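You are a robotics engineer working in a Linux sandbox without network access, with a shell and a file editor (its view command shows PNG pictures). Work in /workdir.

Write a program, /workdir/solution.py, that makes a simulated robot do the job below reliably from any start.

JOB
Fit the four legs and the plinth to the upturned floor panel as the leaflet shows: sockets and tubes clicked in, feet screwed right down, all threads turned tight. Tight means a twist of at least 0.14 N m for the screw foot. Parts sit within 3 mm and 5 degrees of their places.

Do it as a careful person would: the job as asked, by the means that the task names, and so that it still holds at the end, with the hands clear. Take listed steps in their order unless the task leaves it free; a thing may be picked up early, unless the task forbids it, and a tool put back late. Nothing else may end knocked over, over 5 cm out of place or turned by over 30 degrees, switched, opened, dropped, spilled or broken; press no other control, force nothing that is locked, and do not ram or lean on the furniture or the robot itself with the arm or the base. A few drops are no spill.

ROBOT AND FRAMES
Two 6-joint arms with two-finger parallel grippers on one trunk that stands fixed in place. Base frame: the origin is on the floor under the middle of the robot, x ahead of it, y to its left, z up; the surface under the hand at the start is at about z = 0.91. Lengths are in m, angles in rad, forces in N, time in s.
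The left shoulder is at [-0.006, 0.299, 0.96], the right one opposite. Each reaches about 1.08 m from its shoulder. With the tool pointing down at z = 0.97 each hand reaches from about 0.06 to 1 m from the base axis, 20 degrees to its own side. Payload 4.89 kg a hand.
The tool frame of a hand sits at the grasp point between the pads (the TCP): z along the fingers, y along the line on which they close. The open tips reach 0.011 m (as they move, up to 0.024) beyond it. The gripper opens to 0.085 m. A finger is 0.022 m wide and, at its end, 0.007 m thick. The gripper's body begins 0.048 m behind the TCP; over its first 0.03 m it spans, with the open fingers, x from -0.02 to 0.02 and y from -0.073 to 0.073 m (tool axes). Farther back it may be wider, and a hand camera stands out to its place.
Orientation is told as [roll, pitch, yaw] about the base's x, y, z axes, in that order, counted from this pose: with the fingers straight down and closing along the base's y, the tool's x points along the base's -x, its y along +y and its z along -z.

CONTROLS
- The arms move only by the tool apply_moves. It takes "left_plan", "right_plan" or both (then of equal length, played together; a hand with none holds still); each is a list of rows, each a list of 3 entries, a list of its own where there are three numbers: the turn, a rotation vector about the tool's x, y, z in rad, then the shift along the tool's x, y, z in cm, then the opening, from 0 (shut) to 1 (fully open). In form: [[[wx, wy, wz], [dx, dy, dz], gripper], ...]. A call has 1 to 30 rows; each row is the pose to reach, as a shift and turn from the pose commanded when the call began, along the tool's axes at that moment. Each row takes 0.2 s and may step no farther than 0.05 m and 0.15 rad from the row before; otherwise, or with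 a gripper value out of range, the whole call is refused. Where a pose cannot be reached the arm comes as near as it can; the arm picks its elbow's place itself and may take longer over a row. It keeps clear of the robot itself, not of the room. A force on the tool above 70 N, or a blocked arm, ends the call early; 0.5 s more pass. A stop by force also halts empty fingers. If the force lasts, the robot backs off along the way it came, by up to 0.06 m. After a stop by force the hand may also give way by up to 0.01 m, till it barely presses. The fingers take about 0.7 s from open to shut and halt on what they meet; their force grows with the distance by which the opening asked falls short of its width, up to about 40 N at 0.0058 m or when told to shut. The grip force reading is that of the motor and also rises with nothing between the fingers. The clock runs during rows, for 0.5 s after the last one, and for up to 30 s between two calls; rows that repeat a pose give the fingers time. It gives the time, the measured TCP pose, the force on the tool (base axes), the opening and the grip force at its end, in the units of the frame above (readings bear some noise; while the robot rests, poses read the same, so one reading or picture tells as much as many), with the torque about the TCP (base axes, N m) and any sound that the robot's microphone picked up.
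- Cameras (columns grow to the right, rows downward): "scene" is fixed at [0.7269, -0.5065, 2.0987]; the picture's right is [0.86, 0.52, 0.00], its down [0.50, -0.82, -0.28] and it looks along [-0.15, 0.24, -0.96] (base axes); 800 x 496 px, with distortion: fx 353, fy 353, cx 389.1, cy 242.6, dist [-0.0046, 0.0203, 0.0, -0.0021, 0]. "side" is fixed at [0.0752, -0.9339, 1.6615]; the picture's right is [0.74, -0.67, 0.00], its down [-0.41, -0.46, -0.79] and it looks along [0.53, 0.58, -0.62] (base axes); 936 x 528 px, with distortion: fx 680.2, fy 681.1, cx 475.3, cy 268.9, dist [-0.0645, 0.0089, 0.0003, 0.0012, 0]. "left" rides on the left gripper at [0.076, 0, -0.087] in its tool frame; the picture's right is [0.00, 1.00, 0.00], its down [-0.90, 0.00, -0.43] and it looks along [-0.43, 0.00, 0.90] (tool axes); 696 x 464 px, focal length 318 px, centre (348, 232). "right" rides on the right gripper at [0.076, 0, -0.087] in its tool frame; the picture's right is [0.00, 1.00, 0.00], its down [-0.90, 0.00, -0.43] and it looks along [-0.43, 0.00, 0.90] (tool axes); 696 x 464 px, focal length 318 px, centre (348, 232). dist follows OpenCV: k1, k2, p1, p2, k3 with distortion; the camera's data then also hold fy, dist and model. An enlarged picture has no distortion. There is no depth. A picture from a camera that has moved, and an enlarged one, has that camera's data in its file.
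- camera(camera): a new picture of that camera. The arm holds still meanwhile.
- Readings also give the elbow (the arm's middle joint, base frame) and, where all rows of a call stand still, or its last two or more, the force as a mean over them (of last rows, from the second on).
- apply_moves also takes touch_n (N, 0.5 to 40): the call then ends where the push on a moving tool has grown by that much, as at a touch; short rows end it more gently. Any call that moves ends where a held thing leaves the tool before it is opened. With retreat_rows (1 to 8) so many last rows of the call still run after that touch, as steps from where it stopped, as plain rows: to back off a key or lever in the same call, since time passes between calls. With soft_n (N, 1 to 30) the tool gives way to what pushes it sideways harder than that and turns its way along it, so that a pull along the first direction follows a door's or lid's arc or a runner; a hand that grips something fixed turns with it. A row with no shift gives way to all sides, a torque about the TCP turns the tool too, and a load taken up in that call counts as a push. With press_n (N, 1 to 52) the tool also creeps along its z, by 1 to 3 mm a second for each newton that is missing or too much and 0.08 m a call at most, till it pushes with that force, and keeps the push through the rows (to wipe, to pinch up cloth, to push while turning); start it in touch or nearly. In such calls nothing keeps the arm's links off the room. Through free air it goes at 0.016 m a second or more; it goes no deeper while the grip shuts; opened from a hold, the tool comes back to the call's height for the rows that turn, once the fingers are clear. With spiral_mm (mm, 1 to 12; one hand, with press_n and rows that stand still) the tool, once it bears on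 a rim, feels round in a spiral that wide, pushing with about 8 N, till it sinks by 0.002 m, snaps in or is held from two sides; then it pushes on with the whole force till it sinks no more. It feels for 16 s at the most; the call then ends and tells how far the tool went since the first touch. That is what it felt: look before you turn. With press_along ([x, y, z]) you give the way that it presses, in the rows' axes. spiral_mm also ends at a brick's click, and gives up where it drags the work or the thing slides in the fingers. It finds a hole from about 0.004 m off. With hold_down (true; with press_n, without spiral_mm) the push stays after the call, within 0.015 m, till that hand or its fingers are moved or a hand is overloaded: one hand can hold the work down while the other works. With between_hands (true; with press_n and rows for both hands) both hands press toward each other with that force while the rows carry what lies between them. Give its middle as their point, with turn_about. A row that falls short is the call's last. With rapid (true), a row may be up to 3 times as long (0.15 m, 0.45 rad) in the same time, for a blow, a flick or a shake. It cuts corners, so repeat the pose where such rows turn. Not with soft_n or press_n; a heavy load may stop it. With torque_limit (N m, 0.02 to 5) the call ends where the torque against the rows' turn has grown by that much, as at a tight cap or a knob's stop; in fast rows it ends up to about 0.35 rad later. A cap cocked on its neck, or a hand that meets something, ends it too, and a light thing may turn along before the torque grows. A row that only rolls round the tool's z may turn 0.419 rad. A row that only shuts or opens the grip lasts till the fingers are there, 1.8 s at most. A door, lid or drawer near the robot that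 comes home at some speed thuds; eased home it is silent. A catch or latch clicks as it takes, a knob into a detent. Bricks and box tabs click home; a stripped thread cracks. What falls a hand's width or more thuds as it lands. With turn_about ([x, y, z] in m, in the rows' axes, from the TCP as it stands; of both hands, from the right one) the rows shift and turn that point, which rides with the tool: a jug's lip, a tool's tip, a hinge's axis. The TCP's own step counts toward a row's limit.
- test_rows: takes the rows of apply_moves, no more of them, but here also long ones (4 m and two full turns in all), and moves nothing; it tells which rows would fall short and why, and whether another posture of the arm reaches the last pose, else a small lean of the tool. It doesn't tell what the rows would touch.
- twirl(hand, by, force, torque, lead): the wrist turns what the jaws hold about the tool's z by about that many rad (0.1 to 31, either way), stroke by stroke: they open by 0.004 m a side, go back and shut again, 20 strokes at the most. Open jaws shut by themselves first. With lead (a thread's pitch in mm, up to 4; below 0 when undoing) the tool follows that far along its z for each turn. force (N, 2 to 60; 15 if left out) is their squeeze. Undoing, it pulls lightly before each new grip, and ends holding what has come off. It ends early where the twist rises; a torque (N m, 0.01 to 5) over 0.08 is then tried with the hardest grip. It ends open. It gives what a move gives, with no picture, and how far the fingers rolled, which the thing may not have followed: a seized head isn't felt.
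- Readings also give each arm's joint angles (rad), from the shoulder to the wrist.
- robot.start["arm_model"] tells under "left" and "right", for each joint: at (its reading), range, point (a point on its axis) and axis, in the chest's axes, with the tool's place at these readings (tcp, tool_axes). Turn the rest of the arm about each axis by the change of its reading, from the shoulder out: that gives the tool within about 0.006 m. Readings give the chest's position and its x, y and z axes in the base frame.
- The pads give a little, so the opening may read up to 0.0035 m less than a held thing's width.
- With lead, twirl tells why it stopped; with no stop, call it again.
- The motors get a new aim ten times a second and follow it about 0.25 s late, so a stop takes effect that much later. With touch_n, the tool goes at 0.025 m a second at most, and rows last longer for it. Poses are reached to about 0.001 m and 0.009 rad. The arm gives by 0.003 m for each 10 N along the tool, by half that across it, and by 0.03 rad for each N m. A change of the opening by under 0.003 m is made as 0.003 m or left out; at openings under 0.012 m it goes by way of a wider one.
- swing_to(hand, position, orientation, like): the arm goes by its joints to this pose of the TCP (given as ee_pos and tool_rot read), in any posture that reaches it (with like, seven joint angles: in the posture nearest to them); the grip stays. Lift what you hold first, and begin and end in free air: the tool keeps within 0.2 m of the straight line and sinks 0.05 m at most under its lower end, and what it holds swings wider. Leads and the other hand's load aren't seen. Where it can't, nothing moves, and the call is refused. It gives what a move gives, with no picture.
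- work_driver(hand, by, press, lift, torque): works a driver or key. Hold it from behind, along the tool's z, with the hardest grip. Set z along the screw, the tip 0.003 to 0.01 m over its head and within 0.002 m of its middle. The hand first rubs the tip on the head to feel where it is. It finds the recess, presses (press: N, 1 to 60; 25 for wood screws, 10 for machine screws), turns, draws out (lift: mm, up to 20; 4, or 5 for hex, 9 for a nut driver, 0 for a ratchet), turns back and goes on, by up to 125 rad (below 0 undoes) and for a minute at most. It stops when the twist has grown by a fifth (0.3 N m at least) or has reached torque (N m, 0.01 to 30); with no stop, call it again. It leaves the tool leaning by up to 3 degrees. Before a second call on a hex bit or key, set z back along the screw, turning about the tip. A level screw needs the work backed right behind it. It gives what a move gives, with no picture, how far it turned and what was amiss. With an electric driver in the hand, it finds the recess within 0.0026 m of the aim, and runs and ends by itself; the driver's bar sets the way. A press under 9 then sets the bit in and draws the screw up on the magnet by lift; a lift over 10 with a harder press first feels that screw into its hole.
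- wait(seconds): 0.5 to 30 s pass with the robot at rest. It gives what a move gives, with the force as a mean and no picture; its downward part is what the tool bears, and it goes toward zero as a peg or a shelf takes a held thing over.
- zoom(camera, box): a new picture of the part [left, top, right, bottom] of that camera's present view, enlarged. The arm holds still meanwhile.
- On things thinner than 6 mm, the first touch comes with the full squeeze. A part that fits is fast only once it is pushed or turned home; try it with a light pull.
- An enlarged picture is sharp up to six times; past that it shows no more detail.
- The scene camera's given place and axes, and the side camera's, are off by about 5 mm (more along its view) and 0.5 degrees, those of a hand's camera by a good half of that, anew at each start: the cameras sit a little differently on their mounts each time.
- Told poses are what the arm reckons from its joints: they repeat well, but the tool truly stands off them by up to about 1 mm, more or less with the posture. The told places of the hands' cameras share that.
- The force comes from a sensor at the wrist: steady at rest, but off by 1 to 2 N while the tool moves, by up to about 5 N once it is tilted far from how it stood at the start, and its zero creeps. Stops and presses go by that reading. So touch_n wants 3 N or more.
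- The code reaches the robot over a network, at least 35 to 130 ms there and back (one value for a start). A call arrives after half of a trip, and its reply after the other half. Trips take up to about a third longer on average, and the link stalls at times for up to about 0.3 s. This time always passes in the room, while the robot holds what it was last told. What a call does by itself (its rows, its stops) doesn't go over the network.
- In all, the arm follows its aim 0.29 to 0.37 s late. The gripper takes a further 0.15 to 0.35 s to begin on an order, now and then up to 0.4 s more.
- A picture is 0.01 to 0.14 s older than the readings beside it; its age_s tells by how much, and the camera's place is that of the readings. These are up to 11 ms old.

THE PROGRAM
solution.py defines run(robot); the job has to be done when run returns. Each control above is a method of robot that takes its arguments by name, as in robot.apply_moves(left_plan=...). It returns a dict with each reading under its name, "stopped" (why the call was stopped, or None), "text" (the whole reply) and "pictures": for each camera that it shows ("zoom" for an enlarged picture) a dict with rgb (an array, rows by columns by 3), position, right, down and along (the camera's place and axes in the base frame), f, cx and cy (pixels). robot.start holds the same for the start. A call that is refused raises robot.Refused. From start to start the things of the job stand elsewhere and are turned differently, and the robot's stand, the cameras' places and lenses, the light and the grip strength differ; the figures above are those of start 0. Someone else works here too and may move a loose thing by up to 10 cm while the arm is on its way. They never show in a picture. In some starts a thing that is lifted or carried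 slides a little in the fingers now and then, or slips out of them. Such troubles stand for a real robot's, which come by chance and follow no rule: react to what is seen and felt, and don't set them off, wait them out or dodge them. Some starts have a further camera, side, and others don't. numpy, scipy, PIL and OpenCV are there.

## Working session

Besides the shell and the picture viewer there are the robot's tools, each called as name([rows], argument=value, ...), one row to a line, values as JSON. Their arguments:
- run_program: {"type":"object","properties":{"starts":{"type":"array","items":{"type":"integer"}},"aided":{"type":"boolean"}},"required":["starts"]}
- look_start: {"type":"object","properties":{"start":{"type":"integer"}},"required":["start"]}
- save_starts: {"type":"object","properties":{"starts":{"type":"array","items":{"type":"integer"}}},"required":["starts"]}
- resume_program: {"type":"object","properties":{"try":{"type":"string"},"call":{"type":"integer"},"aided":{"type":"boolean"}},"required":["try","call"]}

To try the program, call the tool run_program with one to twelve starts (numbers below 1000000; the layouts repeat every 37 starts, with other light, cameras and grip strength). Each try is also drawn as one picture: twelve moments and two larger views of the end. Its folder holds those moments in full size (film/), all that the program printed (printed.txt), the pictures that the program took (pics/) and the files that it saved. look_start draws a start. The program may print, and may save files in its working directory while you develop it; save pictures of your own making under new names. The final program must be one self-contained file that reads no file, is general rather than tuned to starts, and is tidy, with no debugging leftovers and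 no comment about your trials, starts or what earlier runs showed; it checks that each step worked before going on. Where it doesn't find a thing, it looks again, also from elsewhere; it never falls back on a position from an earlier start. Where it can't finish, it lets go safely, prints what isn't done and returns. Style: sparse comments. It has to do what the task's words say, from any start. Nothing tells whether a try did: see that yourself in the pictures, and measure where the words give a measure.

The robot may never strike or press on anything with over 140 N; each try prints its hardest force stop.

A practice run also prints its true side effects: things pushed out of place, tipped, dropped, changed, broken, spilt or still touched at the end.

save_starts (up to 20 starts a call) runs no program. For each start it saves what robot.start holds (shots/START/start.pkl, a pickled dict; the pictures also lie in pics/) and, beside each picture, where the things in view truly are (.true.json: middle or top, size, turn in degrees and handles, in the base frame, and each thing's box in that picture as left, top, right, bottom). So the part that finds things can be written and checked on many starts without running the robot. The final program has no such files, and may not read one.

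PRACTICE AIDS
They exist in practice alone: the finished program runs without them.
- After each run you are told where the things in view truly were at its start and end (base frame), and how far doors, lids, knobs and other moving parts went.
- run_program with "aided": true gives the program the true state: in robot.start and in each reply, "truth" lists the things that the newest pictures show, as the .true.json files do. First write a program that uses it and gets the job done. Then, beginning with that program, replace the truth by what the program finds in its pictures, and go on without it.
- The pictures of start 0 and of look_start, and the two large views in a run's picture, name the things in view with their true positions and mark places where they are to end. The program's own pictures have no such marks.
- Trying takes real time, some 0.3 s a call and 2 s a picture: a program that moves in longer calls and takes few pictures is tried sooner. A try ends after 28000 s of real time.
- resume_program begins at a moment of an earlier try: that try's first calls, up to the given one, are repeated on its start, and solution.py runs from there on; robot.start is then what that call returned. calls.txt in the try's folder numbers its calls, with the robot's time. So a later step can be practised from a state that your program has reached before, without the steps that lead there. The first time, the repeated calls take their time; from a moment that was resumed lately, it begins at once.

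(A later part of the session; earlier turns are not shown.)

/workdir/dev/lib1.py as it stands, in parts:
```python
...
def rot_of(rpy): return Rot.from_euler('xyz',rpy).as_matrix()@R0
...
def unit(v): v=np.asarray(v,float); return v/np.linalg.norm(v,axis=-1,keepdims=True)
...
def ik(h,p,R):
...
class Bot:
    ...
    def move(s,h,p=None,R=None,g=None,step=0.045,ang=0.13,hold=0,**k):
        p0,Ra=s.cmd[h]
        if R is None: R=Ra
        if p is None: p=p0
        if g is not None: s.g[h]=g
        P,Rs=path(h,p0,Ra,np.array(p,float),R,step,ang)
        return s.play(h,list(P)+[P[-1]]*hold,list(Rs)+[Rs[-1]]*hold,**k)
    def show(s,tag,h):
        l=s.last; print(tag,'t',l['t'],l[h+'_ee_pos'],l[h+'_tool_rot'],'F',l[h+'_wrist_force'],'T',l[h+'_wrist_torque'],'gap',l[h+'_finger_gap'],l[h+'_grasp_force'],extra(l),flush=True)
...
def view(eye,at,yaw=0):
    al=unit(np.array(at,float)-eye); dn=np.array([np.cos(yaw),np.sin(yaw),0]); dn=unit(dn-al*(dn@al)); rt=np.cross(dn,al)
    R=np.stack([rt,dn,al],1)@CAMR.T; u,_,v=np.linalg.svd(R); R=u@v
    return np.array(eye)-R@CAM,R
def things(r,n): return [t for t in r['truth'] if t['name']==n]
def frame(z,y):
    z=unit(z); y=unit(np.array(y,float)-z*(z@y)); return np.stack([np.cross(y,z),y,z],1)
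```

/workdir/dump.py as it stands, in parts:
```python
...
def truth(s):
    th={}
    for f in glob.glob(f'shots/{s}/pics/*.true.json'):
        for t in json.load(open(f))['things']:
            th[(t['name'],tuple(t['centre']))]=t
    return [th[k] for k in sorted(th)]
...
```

```bash
cd /workdir; cat dev/cal0.py; cat dev/t_cal.py; cat dev/e4.py; cat mont.py; cat dump.py
```

```text
from scipy.optimize import least_squares
from scipy.ndimage import map_coordinates, gaussian_filter
class Pic:
    def __init__(s,d,fix=None):
        s.rgb=d['rgb']; s.f=d['f']; s.c=np.array([d['cx'],d['cy']])
        R=np.stack([d['right'],d['down'],d['along']],1); u,_,v=np.linalg.svd(R); s.R0=u@v; s.p0=np.array(d['position']); s.setfix(fix)
        s.gray=s.rgb.astype(np.float32).mean(2)
    def setfix(s,fix):
        if fix is None: fix=np.zeros(6)
        s.p=s.p0+s.R0@fix[:3]; s.R=s.R0@rv(fix[3:6])
    def px(s,P):
        v=(P-s.p)@s.R; return s.c+s.f*v[...,:2]/np.maximum(v[...,2:],1e-3)-0.5
    def at(s,img,P):
        u=s.px(P); return map_coordinates(img,[u[...,1],u[...,0]],order=1,mode='nearest')
def find_hole(pic,c,span=0.012):
    u=pic.px(c); H,W=pic.gray.shape
    if not(15<u[0]<W-15 and 15<u[1]<H-15): return None
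    g=np.arange(-span-0.012,span+0.0121,0.0005); G=np.stack(np.meshgrid(g,g,[0],indexing='ij'),-1)[:,:,0]+c
    a=np.log(pic.at(pic.gray,G)+5); r=gaussian_filter(a,18)-gaussian_filter(a,7); r[:24]=r[-24:]=r[:,:24]=r[:,-24:]=0
    c=G[np.unravel_index(r.argmax(),r.shape)]
    th=np.arange(48)*np.pi/24; D=np.stack([np.cos(th),np.sin(th),0*th],1); rr=np.arange(0.003,0.0131,0.0002)
    for _ in range(3):
        v=pic.at(pic.gray,c+D[:,None]*rr[:,None]); out=v[:,-8:].mean(1); ins=v[:,:8].mean(1)
        d=np.diff(gaussian_filter(v,(0.6,2)),axis=1).clip(0)**3; e=(d*(rr[1:]+rr[:-1])/2).sum(1)/(d.sum(1)+1e-9)
        A=np.c_[D[:,:2],np.ones(48)]; w=np.ones(48)
        for _ in range(4):
            s=np.linalg.lstsq(A*w[:,None],e*w,rcond=None)[0]; res=A@s-e; w=1/np.sqrt(1+(res/0.0003)**2)
        c=c+[s[0],s[1],0]
    if np.median(ins)>0.7*np.median(out) or not 0.006<s[2]<0.009 or np.median(abs(res))>0.0004 or out.min()<0.55*np.median(out): return None
    return c,s[2],np.median(abs(res))
exec(open('/workdir/dev/lib1.py').read()); exec(open('/workdir/dev/cal0.py').read())
import sys,glob
np.set_printoptions(precision=2,suppress=True,linewidth=150)
HO=np.array([[-.103,-.128,0],[-.103,.128,0],[.045,-.128,0],[.045,.128,0]])
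for f in sorted(glob.glob('runs/006*/cal.pkl')):
    S=pickle.load(open(f,'rb')); pa=things(S[0],'unit floor panel')[0]; pc=np.array(pa['centre']); pc[2]=0.937
    print(f,pa['centre'],pa['yaw'])
    print(' cmd-meas',np.array([np.r_[(s['cmd'][0]-s['pose'][0])*1e3,1e3*Rot.from_matrix(s['cmd'][1]@s['pose'][1].T).as_rotvec()] for s in S]).round(1)[::3].tolist())
    for h in ('left','right'):
        obs=[]; rad=[]
        for s in S:
            if s['h']!=h: continue
            p=Pic(s['pic'])
            for i in range(4):
                r=find_hole(p,pc+HO[i])
                if r: obs.append((p,i,p.px(r[0]))); rad.append(r[1])
        def res(x):
            H=pc+HO+np.c_[x[6:14].reshape(4,2),np.full(4,x[14])]; o=[]
            for p,i,u in obs:
                p.setfix(x[:6]); o.append(p.px(H[i])-u)
            return np.r_[np.concatenate(o),x[:3]/0.003*0.3,x[3:6]/0.006*0.3]
        r=least_squares(res,np.zeros(15),x_scale=1e-3,loss='soft_l1',f_scale=0.5)
        cov=np.linalg.inv(r.jac.T@r.jac)*np.mean(r.fun**2)
        print(' ',h,len(obs),'rad',np.mean(rad).round(5),'rms px',np.sqrt(np.mean(r.fun**2)).round(2),'fix',r.x[:6]*1e3,'sd',np.sqrt(np.diag(cov))[:6]*1e3,'\n     holes',((HO[:,:2]+r.x[6:14].reshape(4,2))*1e3).round(1).tolist(),'dz',(r.x[14]*1e3).round(2))
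def run(robot):
    b=Bot(robot); t0=time.time()
    pa=things(robot.start,'unit floor panel')[0]; pc=np.array(pa['centre']); pc[2]=0.937
    out=[]
    def shot(h,eye,at,yaw=0):
        eye=np.array(eye,float)
        for _ in range(30):
            p,R=view(eye,at,yaw)
            if ik(h,p,R)[1]<0.80: break
            eye[0]-=0.01
        b.move(h,p,R)
        if b.last['stopped']: b.show('STOP',h)
        r=robot.camera(camera=h); out.append(dict(h=h,pic=r['pictures'][h],pose=b.pose(h),cmd=b.cmd[h],truth=r['truth']))
    for h,s in (('left',1),('right',-1)):
        p,R=b.pose(h); b.move(h,[0.45,s*0.5,1.22],g=1)
    for h,s in (('left',1),('right',-1)):
        c=pc+[-0.03,0,0]
        for yaw,back,hh,side in ((0,0.08,0.25,0),(np.pi/2,0.08,0.25,0),(-np.pi/2,0.08,0.25,0),(s*2.4,0.08,0.25,0),(0,0.2,0.22,0),(0,0.02,0.22,0.13),(0,0.05,0.2,-0.1),(0,0.1,0.33,0)):
            d=np.array([np.cos(yaw),np.sin(yaw),0]); e=c-back*d+hh*EZ+[0,s*side,0]
            shot(h,e,c+0.03*d,yaw)
        b.move(h,[0.45,s*0.5,1.25],rot_of([0,0,0]))
    save('cal',out); print('real',time.time()-t0)
import cv2,numpy as np,sys
def mont(files,cols,out='pics/m.png',size=(696,464),gamma=1.0):
    ims=[]
    for f in files:
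        i=cv2.imread(f) if isinstance(f,str) else f
        s=min(size[0]/i.shape[1],size[1]/i.shape[0])
        i=cv2.resize(i,None,fx=s,fy=s,interpolation=cv2.INTER_AREA if s<1 else cv2.INTER_CUBIC)
        if gamma!=1: i=(255*(i/255.)**gamma).astype(np.uint8)
        c=np.zeros((size[1],size[0],3),np.uint8); c[:i.shape[0],:i.shape[1]]=i[:size[1],:size[0]]
        if isinstance(f,str): cv2.putText(c,f.split('/')[-1],(3,14),0,0.45,(0,255,255),1)
        ims.append(c)
    while len(ims)%cols: ims.append(np.zeros_like(ims[0]))
    cv2.imwrite(out,np.vstack([np.hstack(ims[i:i+cols]) for i in range(0,len(ims),cols)]))
if __name__=='__main__':
    a=sys.argv[1:]; cols=int(a[0]); w=int(a[1]); g=float(a[2]); mont(a[3:],cols,size=(w,w*2//3),gamma=g)
import json,glob,sys,pickle
import numpy as np
def truth(s):
    th={}
    for f in glob.glob(f'shots/{s}/pics/*.true.json'):
        for t in json.load(open(f))['things']:
            th[(t['name'],tuple(t['centre']))]=t
    return [th[k] for k in sorted(th)]
if __name__=='__main__':
  for s in range(37):
    th=truth(s)
    d=pickle.load(open(f'shots/{s}/start.pkl','rb'))
    g=lambda n:[(t['centre'],t['yaw'],t['tilt']) for t in th if t['name']==n]
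    print(s,len(th),'side' in d['pictures'],'board',g('leg parts board'),'pan',g('unit floor panel'),'pl',g('plinth board'),'S',[t['tilt'] for t in th if t['name']=='leg socket'],'T',[t['tilt'] for t in th if t['name']=='leg tube'],'F',[t['tilt'] for t in th if t['name']=='screw foot'], set((t['name'],tuple(t['size'])) for t in th if tuple(t['size']) not in {(0.8, 0.335, 0.031),(0.058, 0.058, 0.043),(0.031, 0.031, 0.114),(0.4, 0.083, 0.145),(0.049, 0.049, 0.051),(0.364, 0.301, 0.018)}))
```

```bash
cd /workdir; cat runs/011_start2/printed.txt; cat runs/011_start9/printed.txt; python3 mont.py 3 640 0.8 runs/011_start2/pics/009_side.png runs/011_start2/pics/018_left.png runs/011_start2/pics/020_right.png runs/011_start9/pics/009_side.png runs/011_start11/pics/009_side.png runs/011_start9/pics/000_side.png
```

```text
42.0 0 [ 0.98284802 -0.037       1.07960451] 0.01724336205850919 (array([ 0.30835867,  1.08010471,  0.40370319,  2.19289045,  1.77529661,
       -1.33836871]), np.float64(0.8004398266140859))
at t 9.1 [0.9824, -0.0378, 1.0796] [-0.733, 0.002, 1.571] F [-3.3, -0.8, 3.6] T [0.08, -0.01, -0.01] gap 0.0425 0.0 []
shut t 10.8 [0.9819, -0.0376, 1.0818] [-0.737, 0.002, 1.571] F [-3.7, -1.2, 7.2] T [0.08, -0.04, -0.02] gap 0.0 36.1 []
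   truth [('plinth board', [0.97, -0.037, 0.993], -90.0, 2, [0.4, 0.083, 0.145]), ('plinth stand', [0.981, -0.037, 0.929], -90.0, 0, [0.42, 0.11, 0.039])]
up t 12.5 [0.9826, -0.0374, 1.0915] [-0.733, 0.002, 1.571] F [-3.1, -1.1, 3.3] T [0.13, -0.02, 0.01] gap 0.0 35.7 []
up t 14.2 [0.9828, -0.0378, 1.1094] [-0.733, 0.002, 1.571] F [-2.7, -0.7, 3.1] T [0.1, 0.02, -0.04] gap 0.0 36.3 []
   truth [('plinth board', [0.967, -0.037, 0.991], -90.0, 0, [0.4, 0.083, 0.145]), ('plinth stand', [0.981, -0.037, 0.929], -90.0, 0, [0.42, 0.11, 0.039])]
up t 16.2 [0.8824, -0.0373, 1.1192] [-0.733, 0.002, 1.571] F [-3.0, -0.8, 3.6] T [0.12, 0.04, -0.03] gap 0.0 36.3 []
   truth [('plinth board', [0.967, -0.037, 0.991], -90.0, 0, [0.4, 0.083, 0.145]), ('plinth stand', [0.981, -0.037, 0.929], -90.0, 0, [0.42, 0.11, 0.039])]
up t 18.3 [0.7391, -0.0376, 1.2088] [-0.733, 0.002, 1.571] F [-2.9, -0.7, 3.5] T [0.1, 0.04, -0.03] gap 0.0 35.3 []
   truth [('plinth board', [0.967, -0.037, 0.991], -90.0, 0, [0.4, 0.083, 0.145]), ('plinth stand', [0.981, -0.037, 0.929], -90.0, 0, [0.42, 0.11, 0.039])]
end t 21.3 [0.7393, -0.0375, 1.2089] [-0.733, 0.002, 1.571] F [-2.7, -0.5, 3.1] T [0.07, 0.02, -0.05] gap 0.0 35.5 []
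22.0 0 [ 0.91376102 -0.05913533  1.08159237] 0.017831794420395886 (array([ 0.27863781,  0.98509523,  0.39439653,  1.75315625,  1.66132195,
       -1.34418906]), np.float64(0.8011920959410616))
at t 10.1 [0.9036, -0.0644, 1.0814] [-0.384, -0.01, 1.578] F [-0.5, -0.1, 1.0] T [0.01, -0.04, -0.01] gap 0.0424 0.0 []
shut t 12.0 [0.9032, -0.0647, 1.0869] [-0.391, -0.009, 1.578] F [-0.5, -1.0, 7.7] T [0.01, -0.16, 0.03] gap 0.0 31.5 []
   truth [('plinth board', [0.887, -0.06, 0.991], -88.0, 2, [0.4, 0.083, 0.145]), ('plinth stand', [0.902, -0.059, 0.929], -88.0, 0, [0.42, 0.11, 0.039])]
up t 13.7 [0.9033, -0.0647, 1.0937] [-0.384, -0.011, 1.578] F [-0.2, 0.4, -0.2] T [-0.05, -0.07, -0.04] gap 0.0 31.4 []
up t 15.4 [0.9031, -0.0648, 1.1112] [-0.384, -0.011, 1.578] F [-0.5, -0.1, -0.2] T [0.02, -0.11, -0.02] gap 0.0 31.3 []
   truth [('plinth board', [0.889, -0.06, 0.991], -88.0, 0, [0.4, 0.083, 0.145]), ('plinth stand', [0.902, -0.059, 0.929], -88.0, 0, [0.42, 0.11, 0.039])]
up t 17.4 [0.8028, -0.0662, 1.1214] [-0.386, -0.011, 1.577] F [-0.5, 0.0, 0.5] T [0.0, -0.06, -0.01] gap 0.0 31.2 []
   truth [('plinth board', [0.889, -0.06, 0.991], -88.0, 0, [0.4, 0.083, 0.145]), ('plinth stand', [0.902, -0.059, 0.929], -88.0, 0, [0.42, 0.11, 0.039])]
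up t 19.6 [0.6289, -0.0589, 1.2123] [-0.386, -0.011, 1.577] F [0.3, -0.4, 0.7] T [0.05, 0.05, 0.0] gap 0.0 31.0 []
   truth [('plinth board', [0.889, -0.06, 0.991], -88.0, 0, [0.4, 0.083, 0.145]), ('plinth stand', [0.902, -0.059, 0.929], -88.0, 0, [0.42, 0.11, 0.039])]
end t 22.8 [0.6291, -0.0589, 1.2124] [-0.384, -0.011, 1.578] F [0.7, 0.0, 0.8] T [-0.01, 0.11, -0.03] gap 0.0 31.2 []
```

View /workdir/pics/m.png

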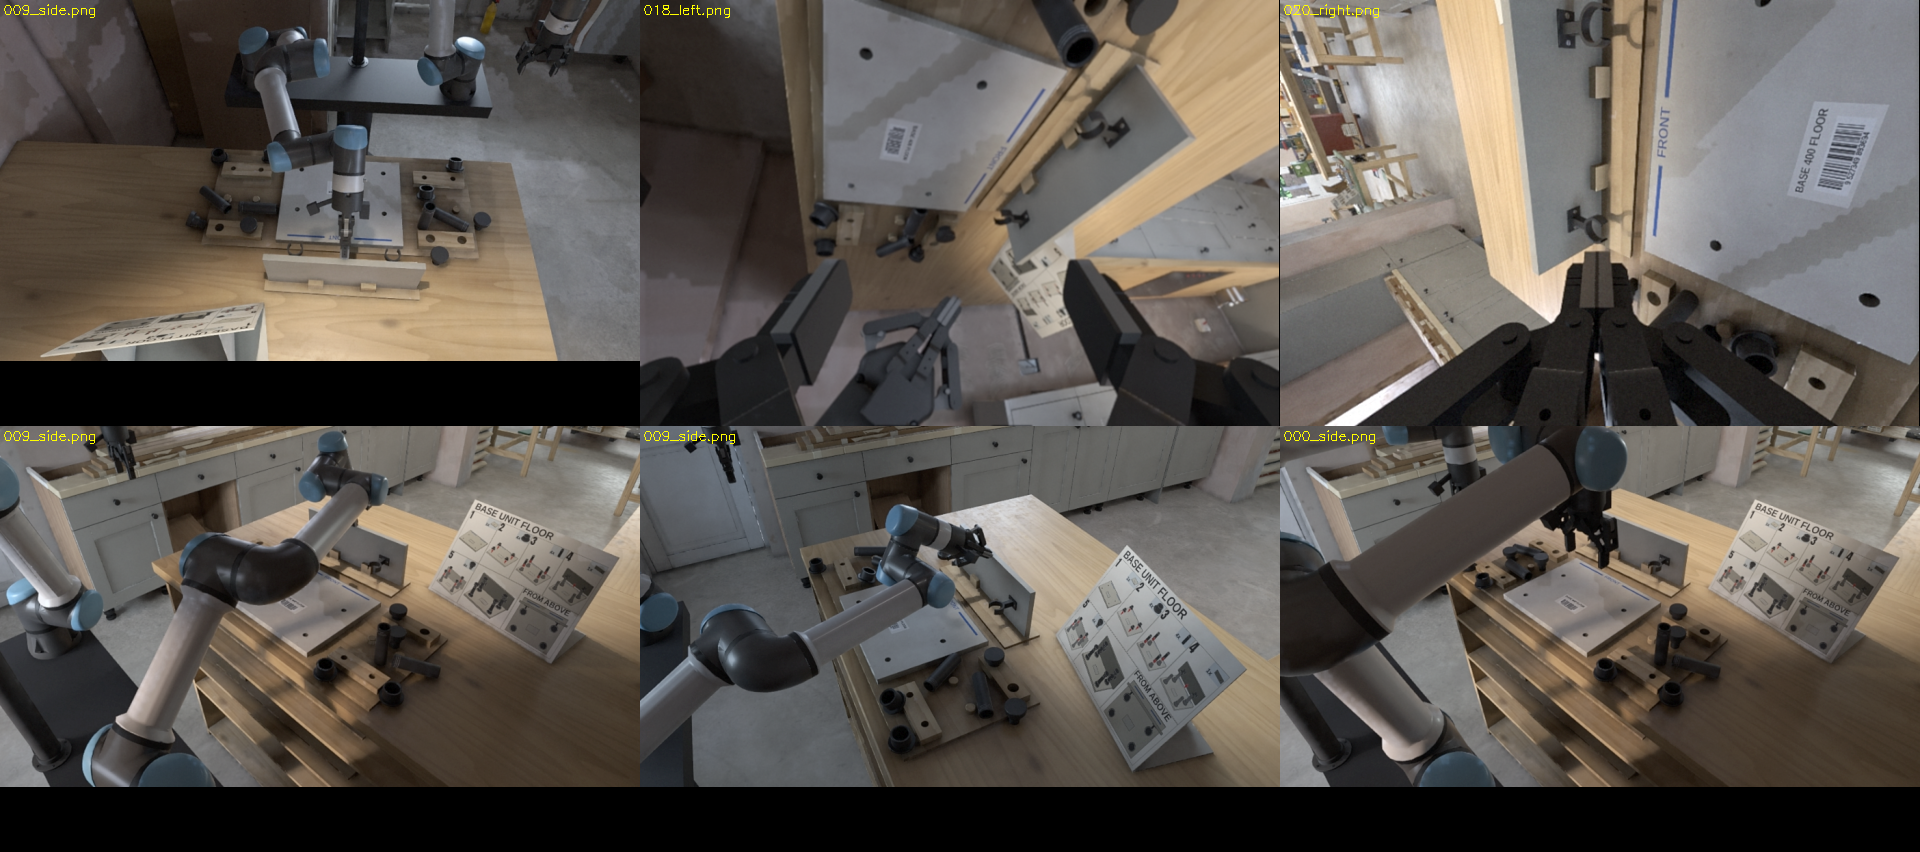

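View /workdir/start0/pics/000_scene.png

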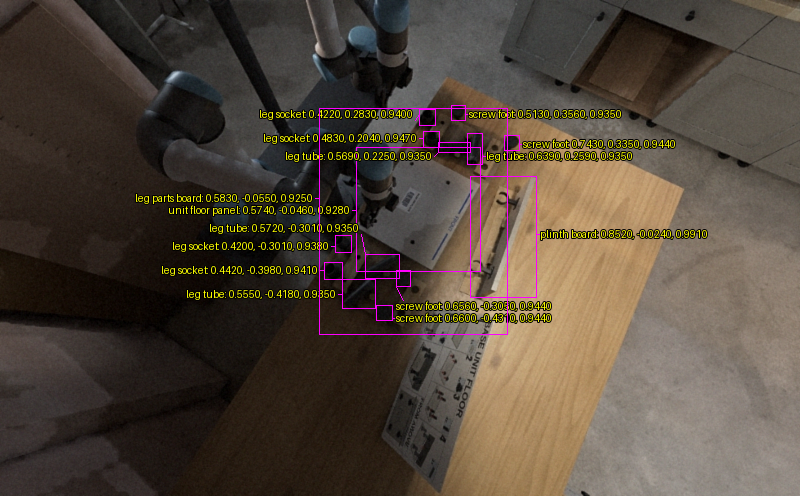

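```bash
cd /workdir; ls pics runs; ls runs/001*/pics runs/002*/pics | head -60; python3 -c "
from dump import *
for s in range(37):
    th=truth(s)
    g=lambda n:[(t['centre'],t['yaw'],t['tilt']) for t in th if t['name']==n]
    print(s,g('unit floor panel'),g('plinth board'),g('plinth stand'))
"
```

```text
pics:
leaf0.png
m.png
m2.png

runs:
003_start0
004_start0
005_start0
005_start1
005_start11
005_start17
005_start2
005_start25
005_start28
005_start29
005_start3
005_start30
005_start6
005_start8
006_start2
006_start6
006_start9
007_start9
008_start6
009_start6
010_start6
011_start11
011_start2
011_start9
0 [([0.574, -0.046, 0.928], -90.0, 0)] [([0.852, -0.024, 0.991], -83.0, 0)] []
1 [([0.639, 0.0, 0.928], -90.0, 0)] [([0.904, 0.055, 0.991], -94.0, 0)] []
2 [([0.739, -0.05, 0.928], -90.0, 0)] [([0.967, -0.037, 0.991], -90.0, 0)] []
3 [([0.642, -0.024, 0.928], -90.0, 0)] [([0.877, 0.099, 0.991], 93.0, 0)] []
4 [([0.585, -0.048, 0.928], -91.0, 0)] [([0.841, -0.012, 0.991], -93.0, 0)] []
5 [([0.642, -0.149, 0.928], -90.0, 0)] [([0.898, -0.151, 0.991], -92.0, 0)] []
6 [([0.639, 0.0, 0.928], -90.0, 0)] [([0.933, 0.015, 0.991], 86.0, 0)] []
7 [([0.589, -0.1, 0.928], -90.0, 0)] [([0.866, 0.079, 0.991], 78.0, 0)] []
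8 [([0.639, 0.0, 0.928], -90.0, 0)] [([0.987, 0.027, 0.982], 89.0, 0)] []
9 [([0.639, -0.1, 0.928], -90.0, 0)] [([0.889, -0.06, 0.991], -88.0, 0)] []
10 [([0.689, 0.0, 0.928], -90.0, 0)] [([0.921, 0.007, 0.991], 87.0, 0)] []
11 [([0.794, -0.053, 0.928], -90.0, 0)] [([1.02, -0.05, 0.991], -90.0, 0)] []
12 [([0.589, -0.1, 0.928], -90.0, 0)] [([0.835, -0.077, 0.991], -88.0, 0)] []
13 [([0.691, -0.039, 0.928], -90.0, 0)] [([0.945, -0.008, 0.991], -93.0, 0)] []
14 [([0.639, -0.05, 0.928], -90.0, 0)] [([0.892, 0.061, 0.991], -84.0, 0)] []
15 [([0.733, -0.062, 0.928], -89.0, 0)] [([0.985, 0.001, 0.991], -88.0, 0)] []
16 [([0.639, -0.1, 0.928], -90.0, 0)] [([0.919, -0.097, 0.992], -93.0, 0)] []
17 [([0.734, -0.066, 0.928], -90.0, 0)] [([1.002, 0.044, 0.991], -99.0, 0)] []
18 [([0.58, -0.037, 0.928], -90.0, 0)] [([0.859, 0.014, 0.991], -80.0, 0)] []
19 [([0.639, -0.1, 0.928], -90.0, 0)] [([0.896, -0.073, 0.991], -88.0, 0)] []
20 [([0.73, -0.148, 0.928], -90.0, 0)] [([1.005, -0.099, 0.991], -101.0, 0)] []
21 [([0.686, -0.04, 0.928], -89.0, 0)] [([0.92, -0.014, 0.991], -91.0, 0)] []
22 [([0.639, -0.05, 0.928], -90.0, 0)] [([0.917, -0.007, 0.991], -99.0, 0)] []
23 [([0.739, -0.15, 0.928], -90.0, 0)] [([1.003, -0.153, 0.991], -91.0, 0)] []
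24 [([0.639, 0.05, 0.928], -90.0, 0)] [([0.92, 0.059, 0.991], -104.0, 0)] []
25 [([0.677, -0.008, 0.928], -90.0, 0)] [([0.922, 0.157, 0.991], 85.0, 0)] []
26 [([0.789, -0.05, 0.928], -90.0, 0)] [([1.02, -0.05, 0.991], -90.0, 0)] []
27 [([0.582, -0.047, 0.928], -91.0, 0)] [([0.869, -0.035, 0.991], -83.0, 0)] []
28 [([0.789, -0.15, 0.928], -90.0, 0)] [([1.047, -0.129, 0.991], 86.0, 0)] []
29 [([0.63, 0.014, 0.928], 179.0, 0)] [([0.893, 0.068, 0.991], -95.0, 0)] []
30 [([0.683, -0.11, 0.928], -91.0, 0)] [([1.088, -0.121, 0.947], 84.0, 42)] []
31 [([0.637, 0.045, 0.928], -91.0, 0)] [([0.893, 0.059, 0.991], -86.0, 0)] []
32 [([0.58, -0.046, 0.928], -91.0, 0)] [([0.866, -0.037, 0.991], -88.0, 0)] []
33 [([0.677, -0.056, 0.928], -90.0, 0)] [([0.944, -0.024, 0.991], -86.0, 0)] []
34 [([0.739, -0.05, 0.928], -90.0, 0)] [([1.015, -0.035, 0.991], -90.0, 0)] []
35 [([0.689, -0.1, 0.928], -90.0, 0)] [([0.947, -0.041, 0.991], -91.0, 0)] []
36 [([0.635, -0.054, 0.928], -91.0, 0)] [([0.874, 0.015, 0.991], -90.0, 0)] []ls: cannot access 'runs/001*/pics': No such file or directory
ls: cannot access 'runs/002*/pics': No such file or directory
```

View /workdir/pics/leaf0.png

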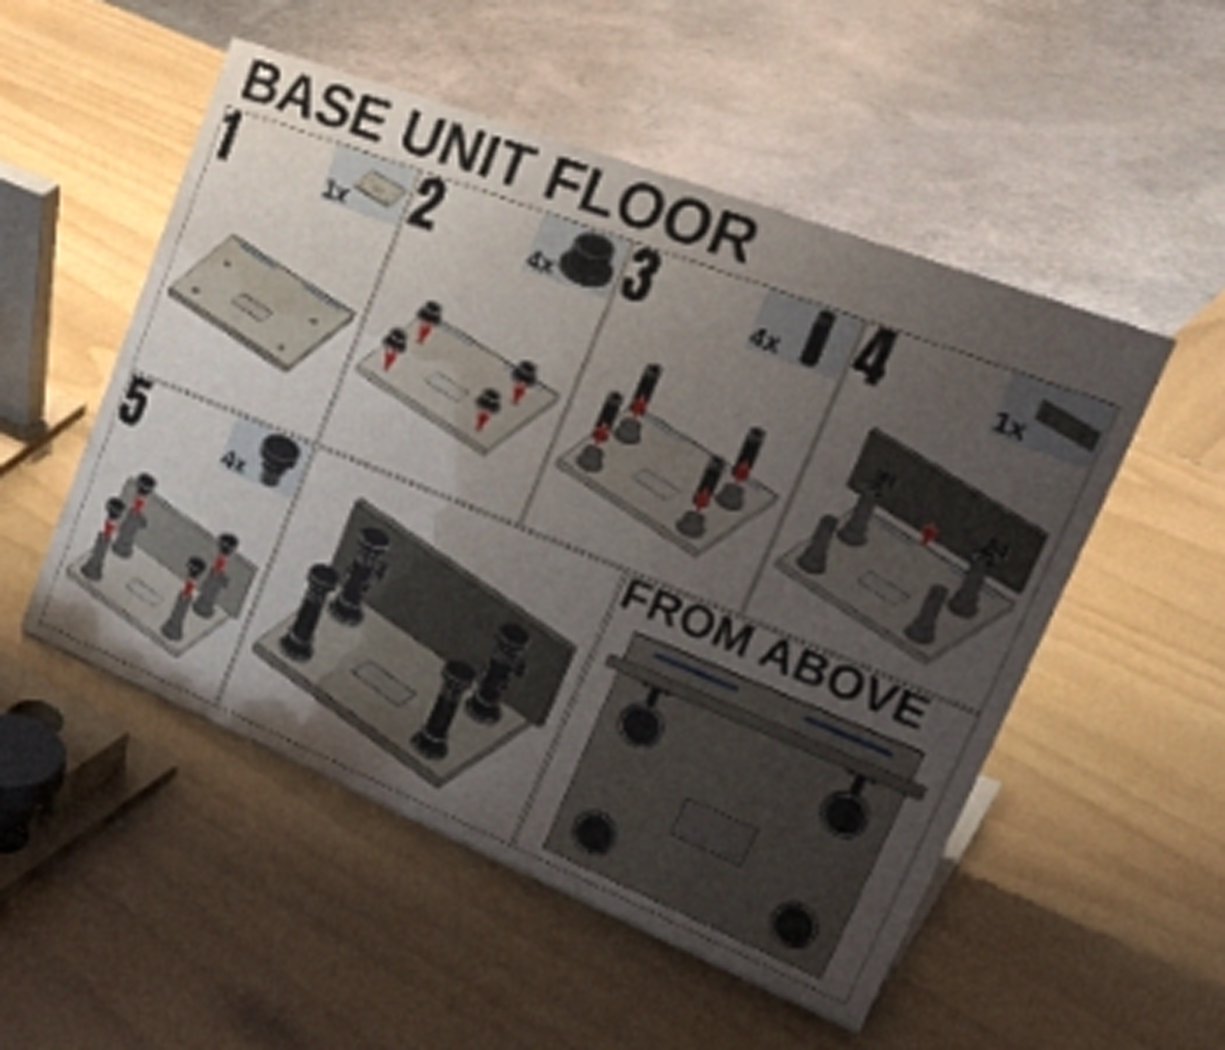

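```bash
cd /workdir; ls runs/003_start0/pics runs/004_start0/pics | grep png | tr '\n' ' '; cat runs/011_start2/calls.txt | head -20; python3 -c "
import json;print(json.dumps(json.load(open('shots/0/pics/000_scene.true.json')))[:3000])"
```

```text
000_left.png 000_right.png 000_scene.png 000_side.png 003_right.png 004_zoom.png 007_right.png 008_zoom.png 012_right.png 000_left.png 000_right.png 000_scene.png 000_side.png 001_zoom.png 002_zoom.png 003_zoom.png 004_zoom.png 014_right.png 015_zoom.png 016_left.png 031_right.png 032_zoom.png 033_left.png 1 1.4 s apply_moves
2 5.6 s apply_moves
3 6.7 s apply_moves
4 9.1 s apply_moves
5 10.8 s apply_moves
6 10.9 s camera
7 10.9 s camera
8 12.5 s apply_moves
9 14.2 s apply_moves
10 14.3 s camera
11 16.2 s apply_moves
12 16.3 s camera
13 18.3 s apply_moves
14 18.3 s camera
15 21.3 s apply_moves
16 21.3 s camera
17 21.4 s camera
18 21.5 s camera
{"time_s": 0.0, "things": [{"name": "unit floor panel", "centre": [0.574, -0.046, 0.928], "size": [0.364, 0.301, 0.018], "yaw": -90.0, "tilt": 0, "foot_top_z": [0.919, 0.937], "box": [356, 147, 480, 271]}, {"name": "plinth board", "centre": [0.852, -0.024, 0.991], "size": [0.4, 0.083, 0.145], "yaw": -83.0, "tilt": 0, "foot_top_z": [0.919, 1.064], "box": [470, 176, 536, 297]}, {"name": "leg socket", "centre": [0.483, 0.204, 0.947], "size": [0.058, 0.058, 0.043], "yaw": -89.0, "tilt": 0, "foot_top_z": [0.926, 0.969], "box": [423, 131, 439, 147]}, {"name": "leg socket", "centre": [0.422, 0.283, 0.94], "size": [0.058, 0.058, 0.043], "yaw": -174.0, "tilt": 0, "foot_top_z": [0.919, 0.962], "box": [419, 109, 435, 125]}, {"name": "leg socket", "centre": [0.42, -0.301, 0.938], "size": [0.058, 0.058, 0.043], "yaw": -134.0, "tilt": 47, "foot_top_z": [0.894, 0.982], "box": [335, 235, 351, 252]}, {"name":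 "leg socket", "centre": [0.442, -0.398, 0.941], "size": [0.058, 0.058, 0.043], "yaw": -26.0, "tilt": 26, "foot_top_z": [0.904, 0.978], "box": [324, 262, 342, 279]}, {"name": "leg tube", "centre": [0.569, 0.225, 0.935], "size": [0.031, 0.031, 0.114], "yaw": 151.0, "tilt": 90, "foot_top_z": [0.919, 0.95], "box": [438, 142, 470, 152]}, {"name": "leg tube", "centre": [0.639, 0.259, 0.935], "size": [0.031, 0.031, 0.114], "yaw": 155.0, "tilt": 90, "foot_top_z": [0.919, 0.95], "box": [467, 133, 482, 164]}, {"name": "leg tube", "centre": [0.572, -0.301, 0.935], "size": [0.031, 0.031, 0.114], "yaw": -167.0, "tilt": 90, "foot_top_z": [0.919, 0.95], "box": [365, 254, 399, 278]}, {"name": "leg tube", "centre": [0.555, -0.418, 0.935], "size": [0.031, 0.031, 0.114], "yaw": -170.0, "tilt": 90, "foot_top_z": [0.919, 0.95], "box": [342, 279, 375, 308]}, {"name": "screw foot", "centre": [0.513, 0.356, 0.935], "size": [0.049, 0.049, 0.051], "yaw": -39.0, "tilt": 0, "foot_top_z": [0.91, 0.961], "box": [451, 105, 465, 120]}, {"name": "screw foot", "centre": [0.743, 0.335, 0.944], "size": [0.049, 0.049, 0.051], "yaw": 172.0, "tilt": 0, "foot_top_z": [0.919, 0.97], "box": [504, 135, 519, 150]}, {"name": "screw foot", "centre": [0.656, -0.305, 0.944], "size": [0.049, 0.049, 0.051], "yaw": 72.0, "tilt": 0, "foot_top_z": [0.919, 0.97], "box": [396, 270, 410, 286]}, {"name": "screw foot", "centre": [0.66, -0.431, 0.944], "size": [0.049, 0.049, 0.051], "yaw": 165.0, "tilt": 0, "foot_top_z": [0.919, 0.97], "box": [376, 305, 392, 320]}, {"name": "leg parts board", "centre": [0.583, -0.055, 0.925], "size": [0.8, 0.335, 0.031], "yaw": -89.0, "tilt": 0, "foot_top_z": [0.91, 0.941], "box": [319, 108, 507, 334]}]}
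```

```bash
cd /workdir; cat > dev/pinch.py <<'EOF'
def pinch_geom(R,N,T,e):
    """TCP offset (n,h) from the middle of the top edge and gap, so that both pads bear at least e deep."""
    y=R[:,1]*np.sign(R[:,1]@N)
    X,Z=np.meshgrid(np.linspace(-.011,.011,12),np.linspace(-.014,.024,20)); pad=X.reshape(-1,1)*R[:,0]+Z.reshape(-1,1)*R[:,2]
    for h0 in np.arange(0.03,-0.03,-0.0005):
        g=T
        for _ in range(6):
            a=pad-y*g/2; b=pad+y*g/2; ka=a[:,2]+h0<=0; kb=b[:,2]+h0<=0
            if not(ka.any() and kb.any()): break
            na=(a[ka]@N).max(); nb=(b[kb]@N).min(); g+=(T-(nb-na))/(y@N)*0.8
        else:
            if min(-(a[:,2]+h0).min(),-(b[:,2]+h0).min())>=e:
                ca=a[ka][(a[ka]@N).argmax()]; cb=b[kb][(b[kb]@N).argmin()]
                return -(na+nb)/2,h0,g,np.degrees(np.arccos(unit(cb-ca)@N))
def plinth_grip(c,N,L,T=0.016,e=0.007,mumax=60,hands=('left','right')):
    best=None
    for h in hands:
        sg=1 if h=='right' else -1; Ls=L*np.sign(L[1])*sg
        for mis in range(0,70,2):
            ok=False
            for mu in range(0,mumax+1,5):
                a,m=np.radians([mis,mu]); z=np.sin(a)*N+np.cos(a)*(np.sin(m)*Ls-np.cos(m)*EZ)
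                R=frame(z,N)
                if R[:,0]@(EZ+Ls*0.5)<0: R=frame(z,-N)
                if ik(h,c+0.012*EZ,R)[1]>0.83: continue
                n,h0,g,ang=pinch_geom(R,N,T,e); p=c+n*N+h0*EZ
                if ik(h,p+0.035*EZ,R)[1]<0.813:
                    if best is None or (mis,mu)<best[0]: best=((mis,mu),h,p,R,g,ang)
                    ok=True; break
            if ok: break
    return best
EOF
cat > /tmp/t.py <<'EOF'
exec(open('/workdir/dev/lib1.py').read()); exec(open('/workdir/dev/pinch.py').read())
from dump import truth
for s in range(37):
    pl=[t for t in truth(s) if t['name']=='plinth board'][0]
    y=np.radians(pl['yaw']); L=np.array([np.cos(y),np.sin(y),0]); N=np.cross(EZ,L); T=0.016
    c=np.array(pl['centre'])+(0.0415-T/2)*N; c[2]=pl['foot_top_z'][1]
    if N[0]<0: N=-N
    o=[]
    for mm in (30,45,60):
        b=plinth_grip(c,N,L,mumax=mm); o.append((b[0],b[1][0],round(b[4]*1e3),round(b[5])) if b else None)
    print(s,c.round(3),o)
EOF
PYTHONPATH=. python3 /tmp/t.py
```

```text
Traceback (most recent call last):
  File "/tmp/t.py", line 1, in <module>
    exec(open('/workdir/dev/lib1.py').read()); exec(open('/workdir/dev/pinch.py').read())
    ~~~~^^^^^^^^^^^^^^^^^^^^^^^^^^^^^^^^^^^^^
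  File "<string>", line 1, in <module>
ModuleNotFoundError: No module named 'cv2'
```

```bash
cd /workdir; sed -i 's/                n,h0,g,ang=pinch_geom(R,N,T,e); p=c+n\*N+h0\*EZ/                pg=pinch_geom(R,N,T,e)\n                if pg is None: continue\n                n,h0,g,ang=pg; p=c+n*N+h0*EZ/' dev/pinch.py
cat > dev/e9.py <<'EOF'
def run(robot):
    b=Bot(robot)
    pl=things(robot.start,'plinth board')[0]; pa=things(robot.start,'unit floor panel')[0]
    def tr():
        r=robot.camera(camera='scene')
        print('   truth',[(t['name'],t['centre'],t['yaw'],t['tilt']) for t in r['truth'] if 'plinth' in t['name']])
    y=np.radians(pl['yaw']); L=np.array([np.cos(y),np.sin(y),0]); N=np.cross(EZ,L); T=0.016
    c=np.array(pl['centre'])+(0.0415-T/2)*N; c[2]=pl['foot_top_z'][1]
    if N[0]<0: N=-N; L=-L
    (mis,mu),h,p,R,g,ang=plinth_grip(c,N,L,e=0.009,mumax=40); o='left' if h=='right' else 'right'; so=1 if o=='left' else -1
    print(h,mis,mu,p,g,ang,ik(h,p,R))
    b.move(h,[0.45,-so*0.4,1.25],g=1)
    pv,Rv=view([c[0]-0.22,c[1]+so*0.13,1.17],[c[0]-0.03,c[1]+so*0.13,1.0],0)
    b.move(o,pv,Rv,g=1); robot.camera(camera=o); robot.zoom(camera=o,box=[230,150,460,303])
    b.move(o,[0.45,so*0.5,1.25],rot_of([0,0,0]))
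    z=R[:,2]
    b.move(h,p-0.1*z+0.03*EZ,R,g=0.6); b.move(h,p-0.04*z); b.move(h,p,touch_n=5); b.show('at',h)
    b.move(h,g=0); b.show('shut',h); tr(); robot.camera(camera=h)
    b.move(h,p+0.012*EZ,step=0.004); b.show('up',h); tr()
    b.move(h,p+0.035*EZ,step=0.004); b.show('up',h); tr(); robot.camera(camera='side')
    b.move(h,p+0.05*EZ-0.1*N,step=0.02); b.show('up',h); tr()
    R2=frame(-EZ,R[:,1]*[1,1,0])
    b.move(h,[pa['centre'][0],p[1],p[2]+0.13],R2,step=0.03); b.show('up',h); tr()
    pv,Rv=view([pa['centre'][0]-0.12,c[1]+so*0.33,1.28],[pa['centre'][0],c[1]+so*0.08,1.12],-so*1.2)
    b.move(o,pv,Rv); robot.camera(camera=o); robot.camera(camera='side'); robot.camera(camera=h)
    b.show('end',h)
EOF
cat dev/lib1.py dev/pinch.py dev/e9.py > solution.py
```

```text
(no output)
```

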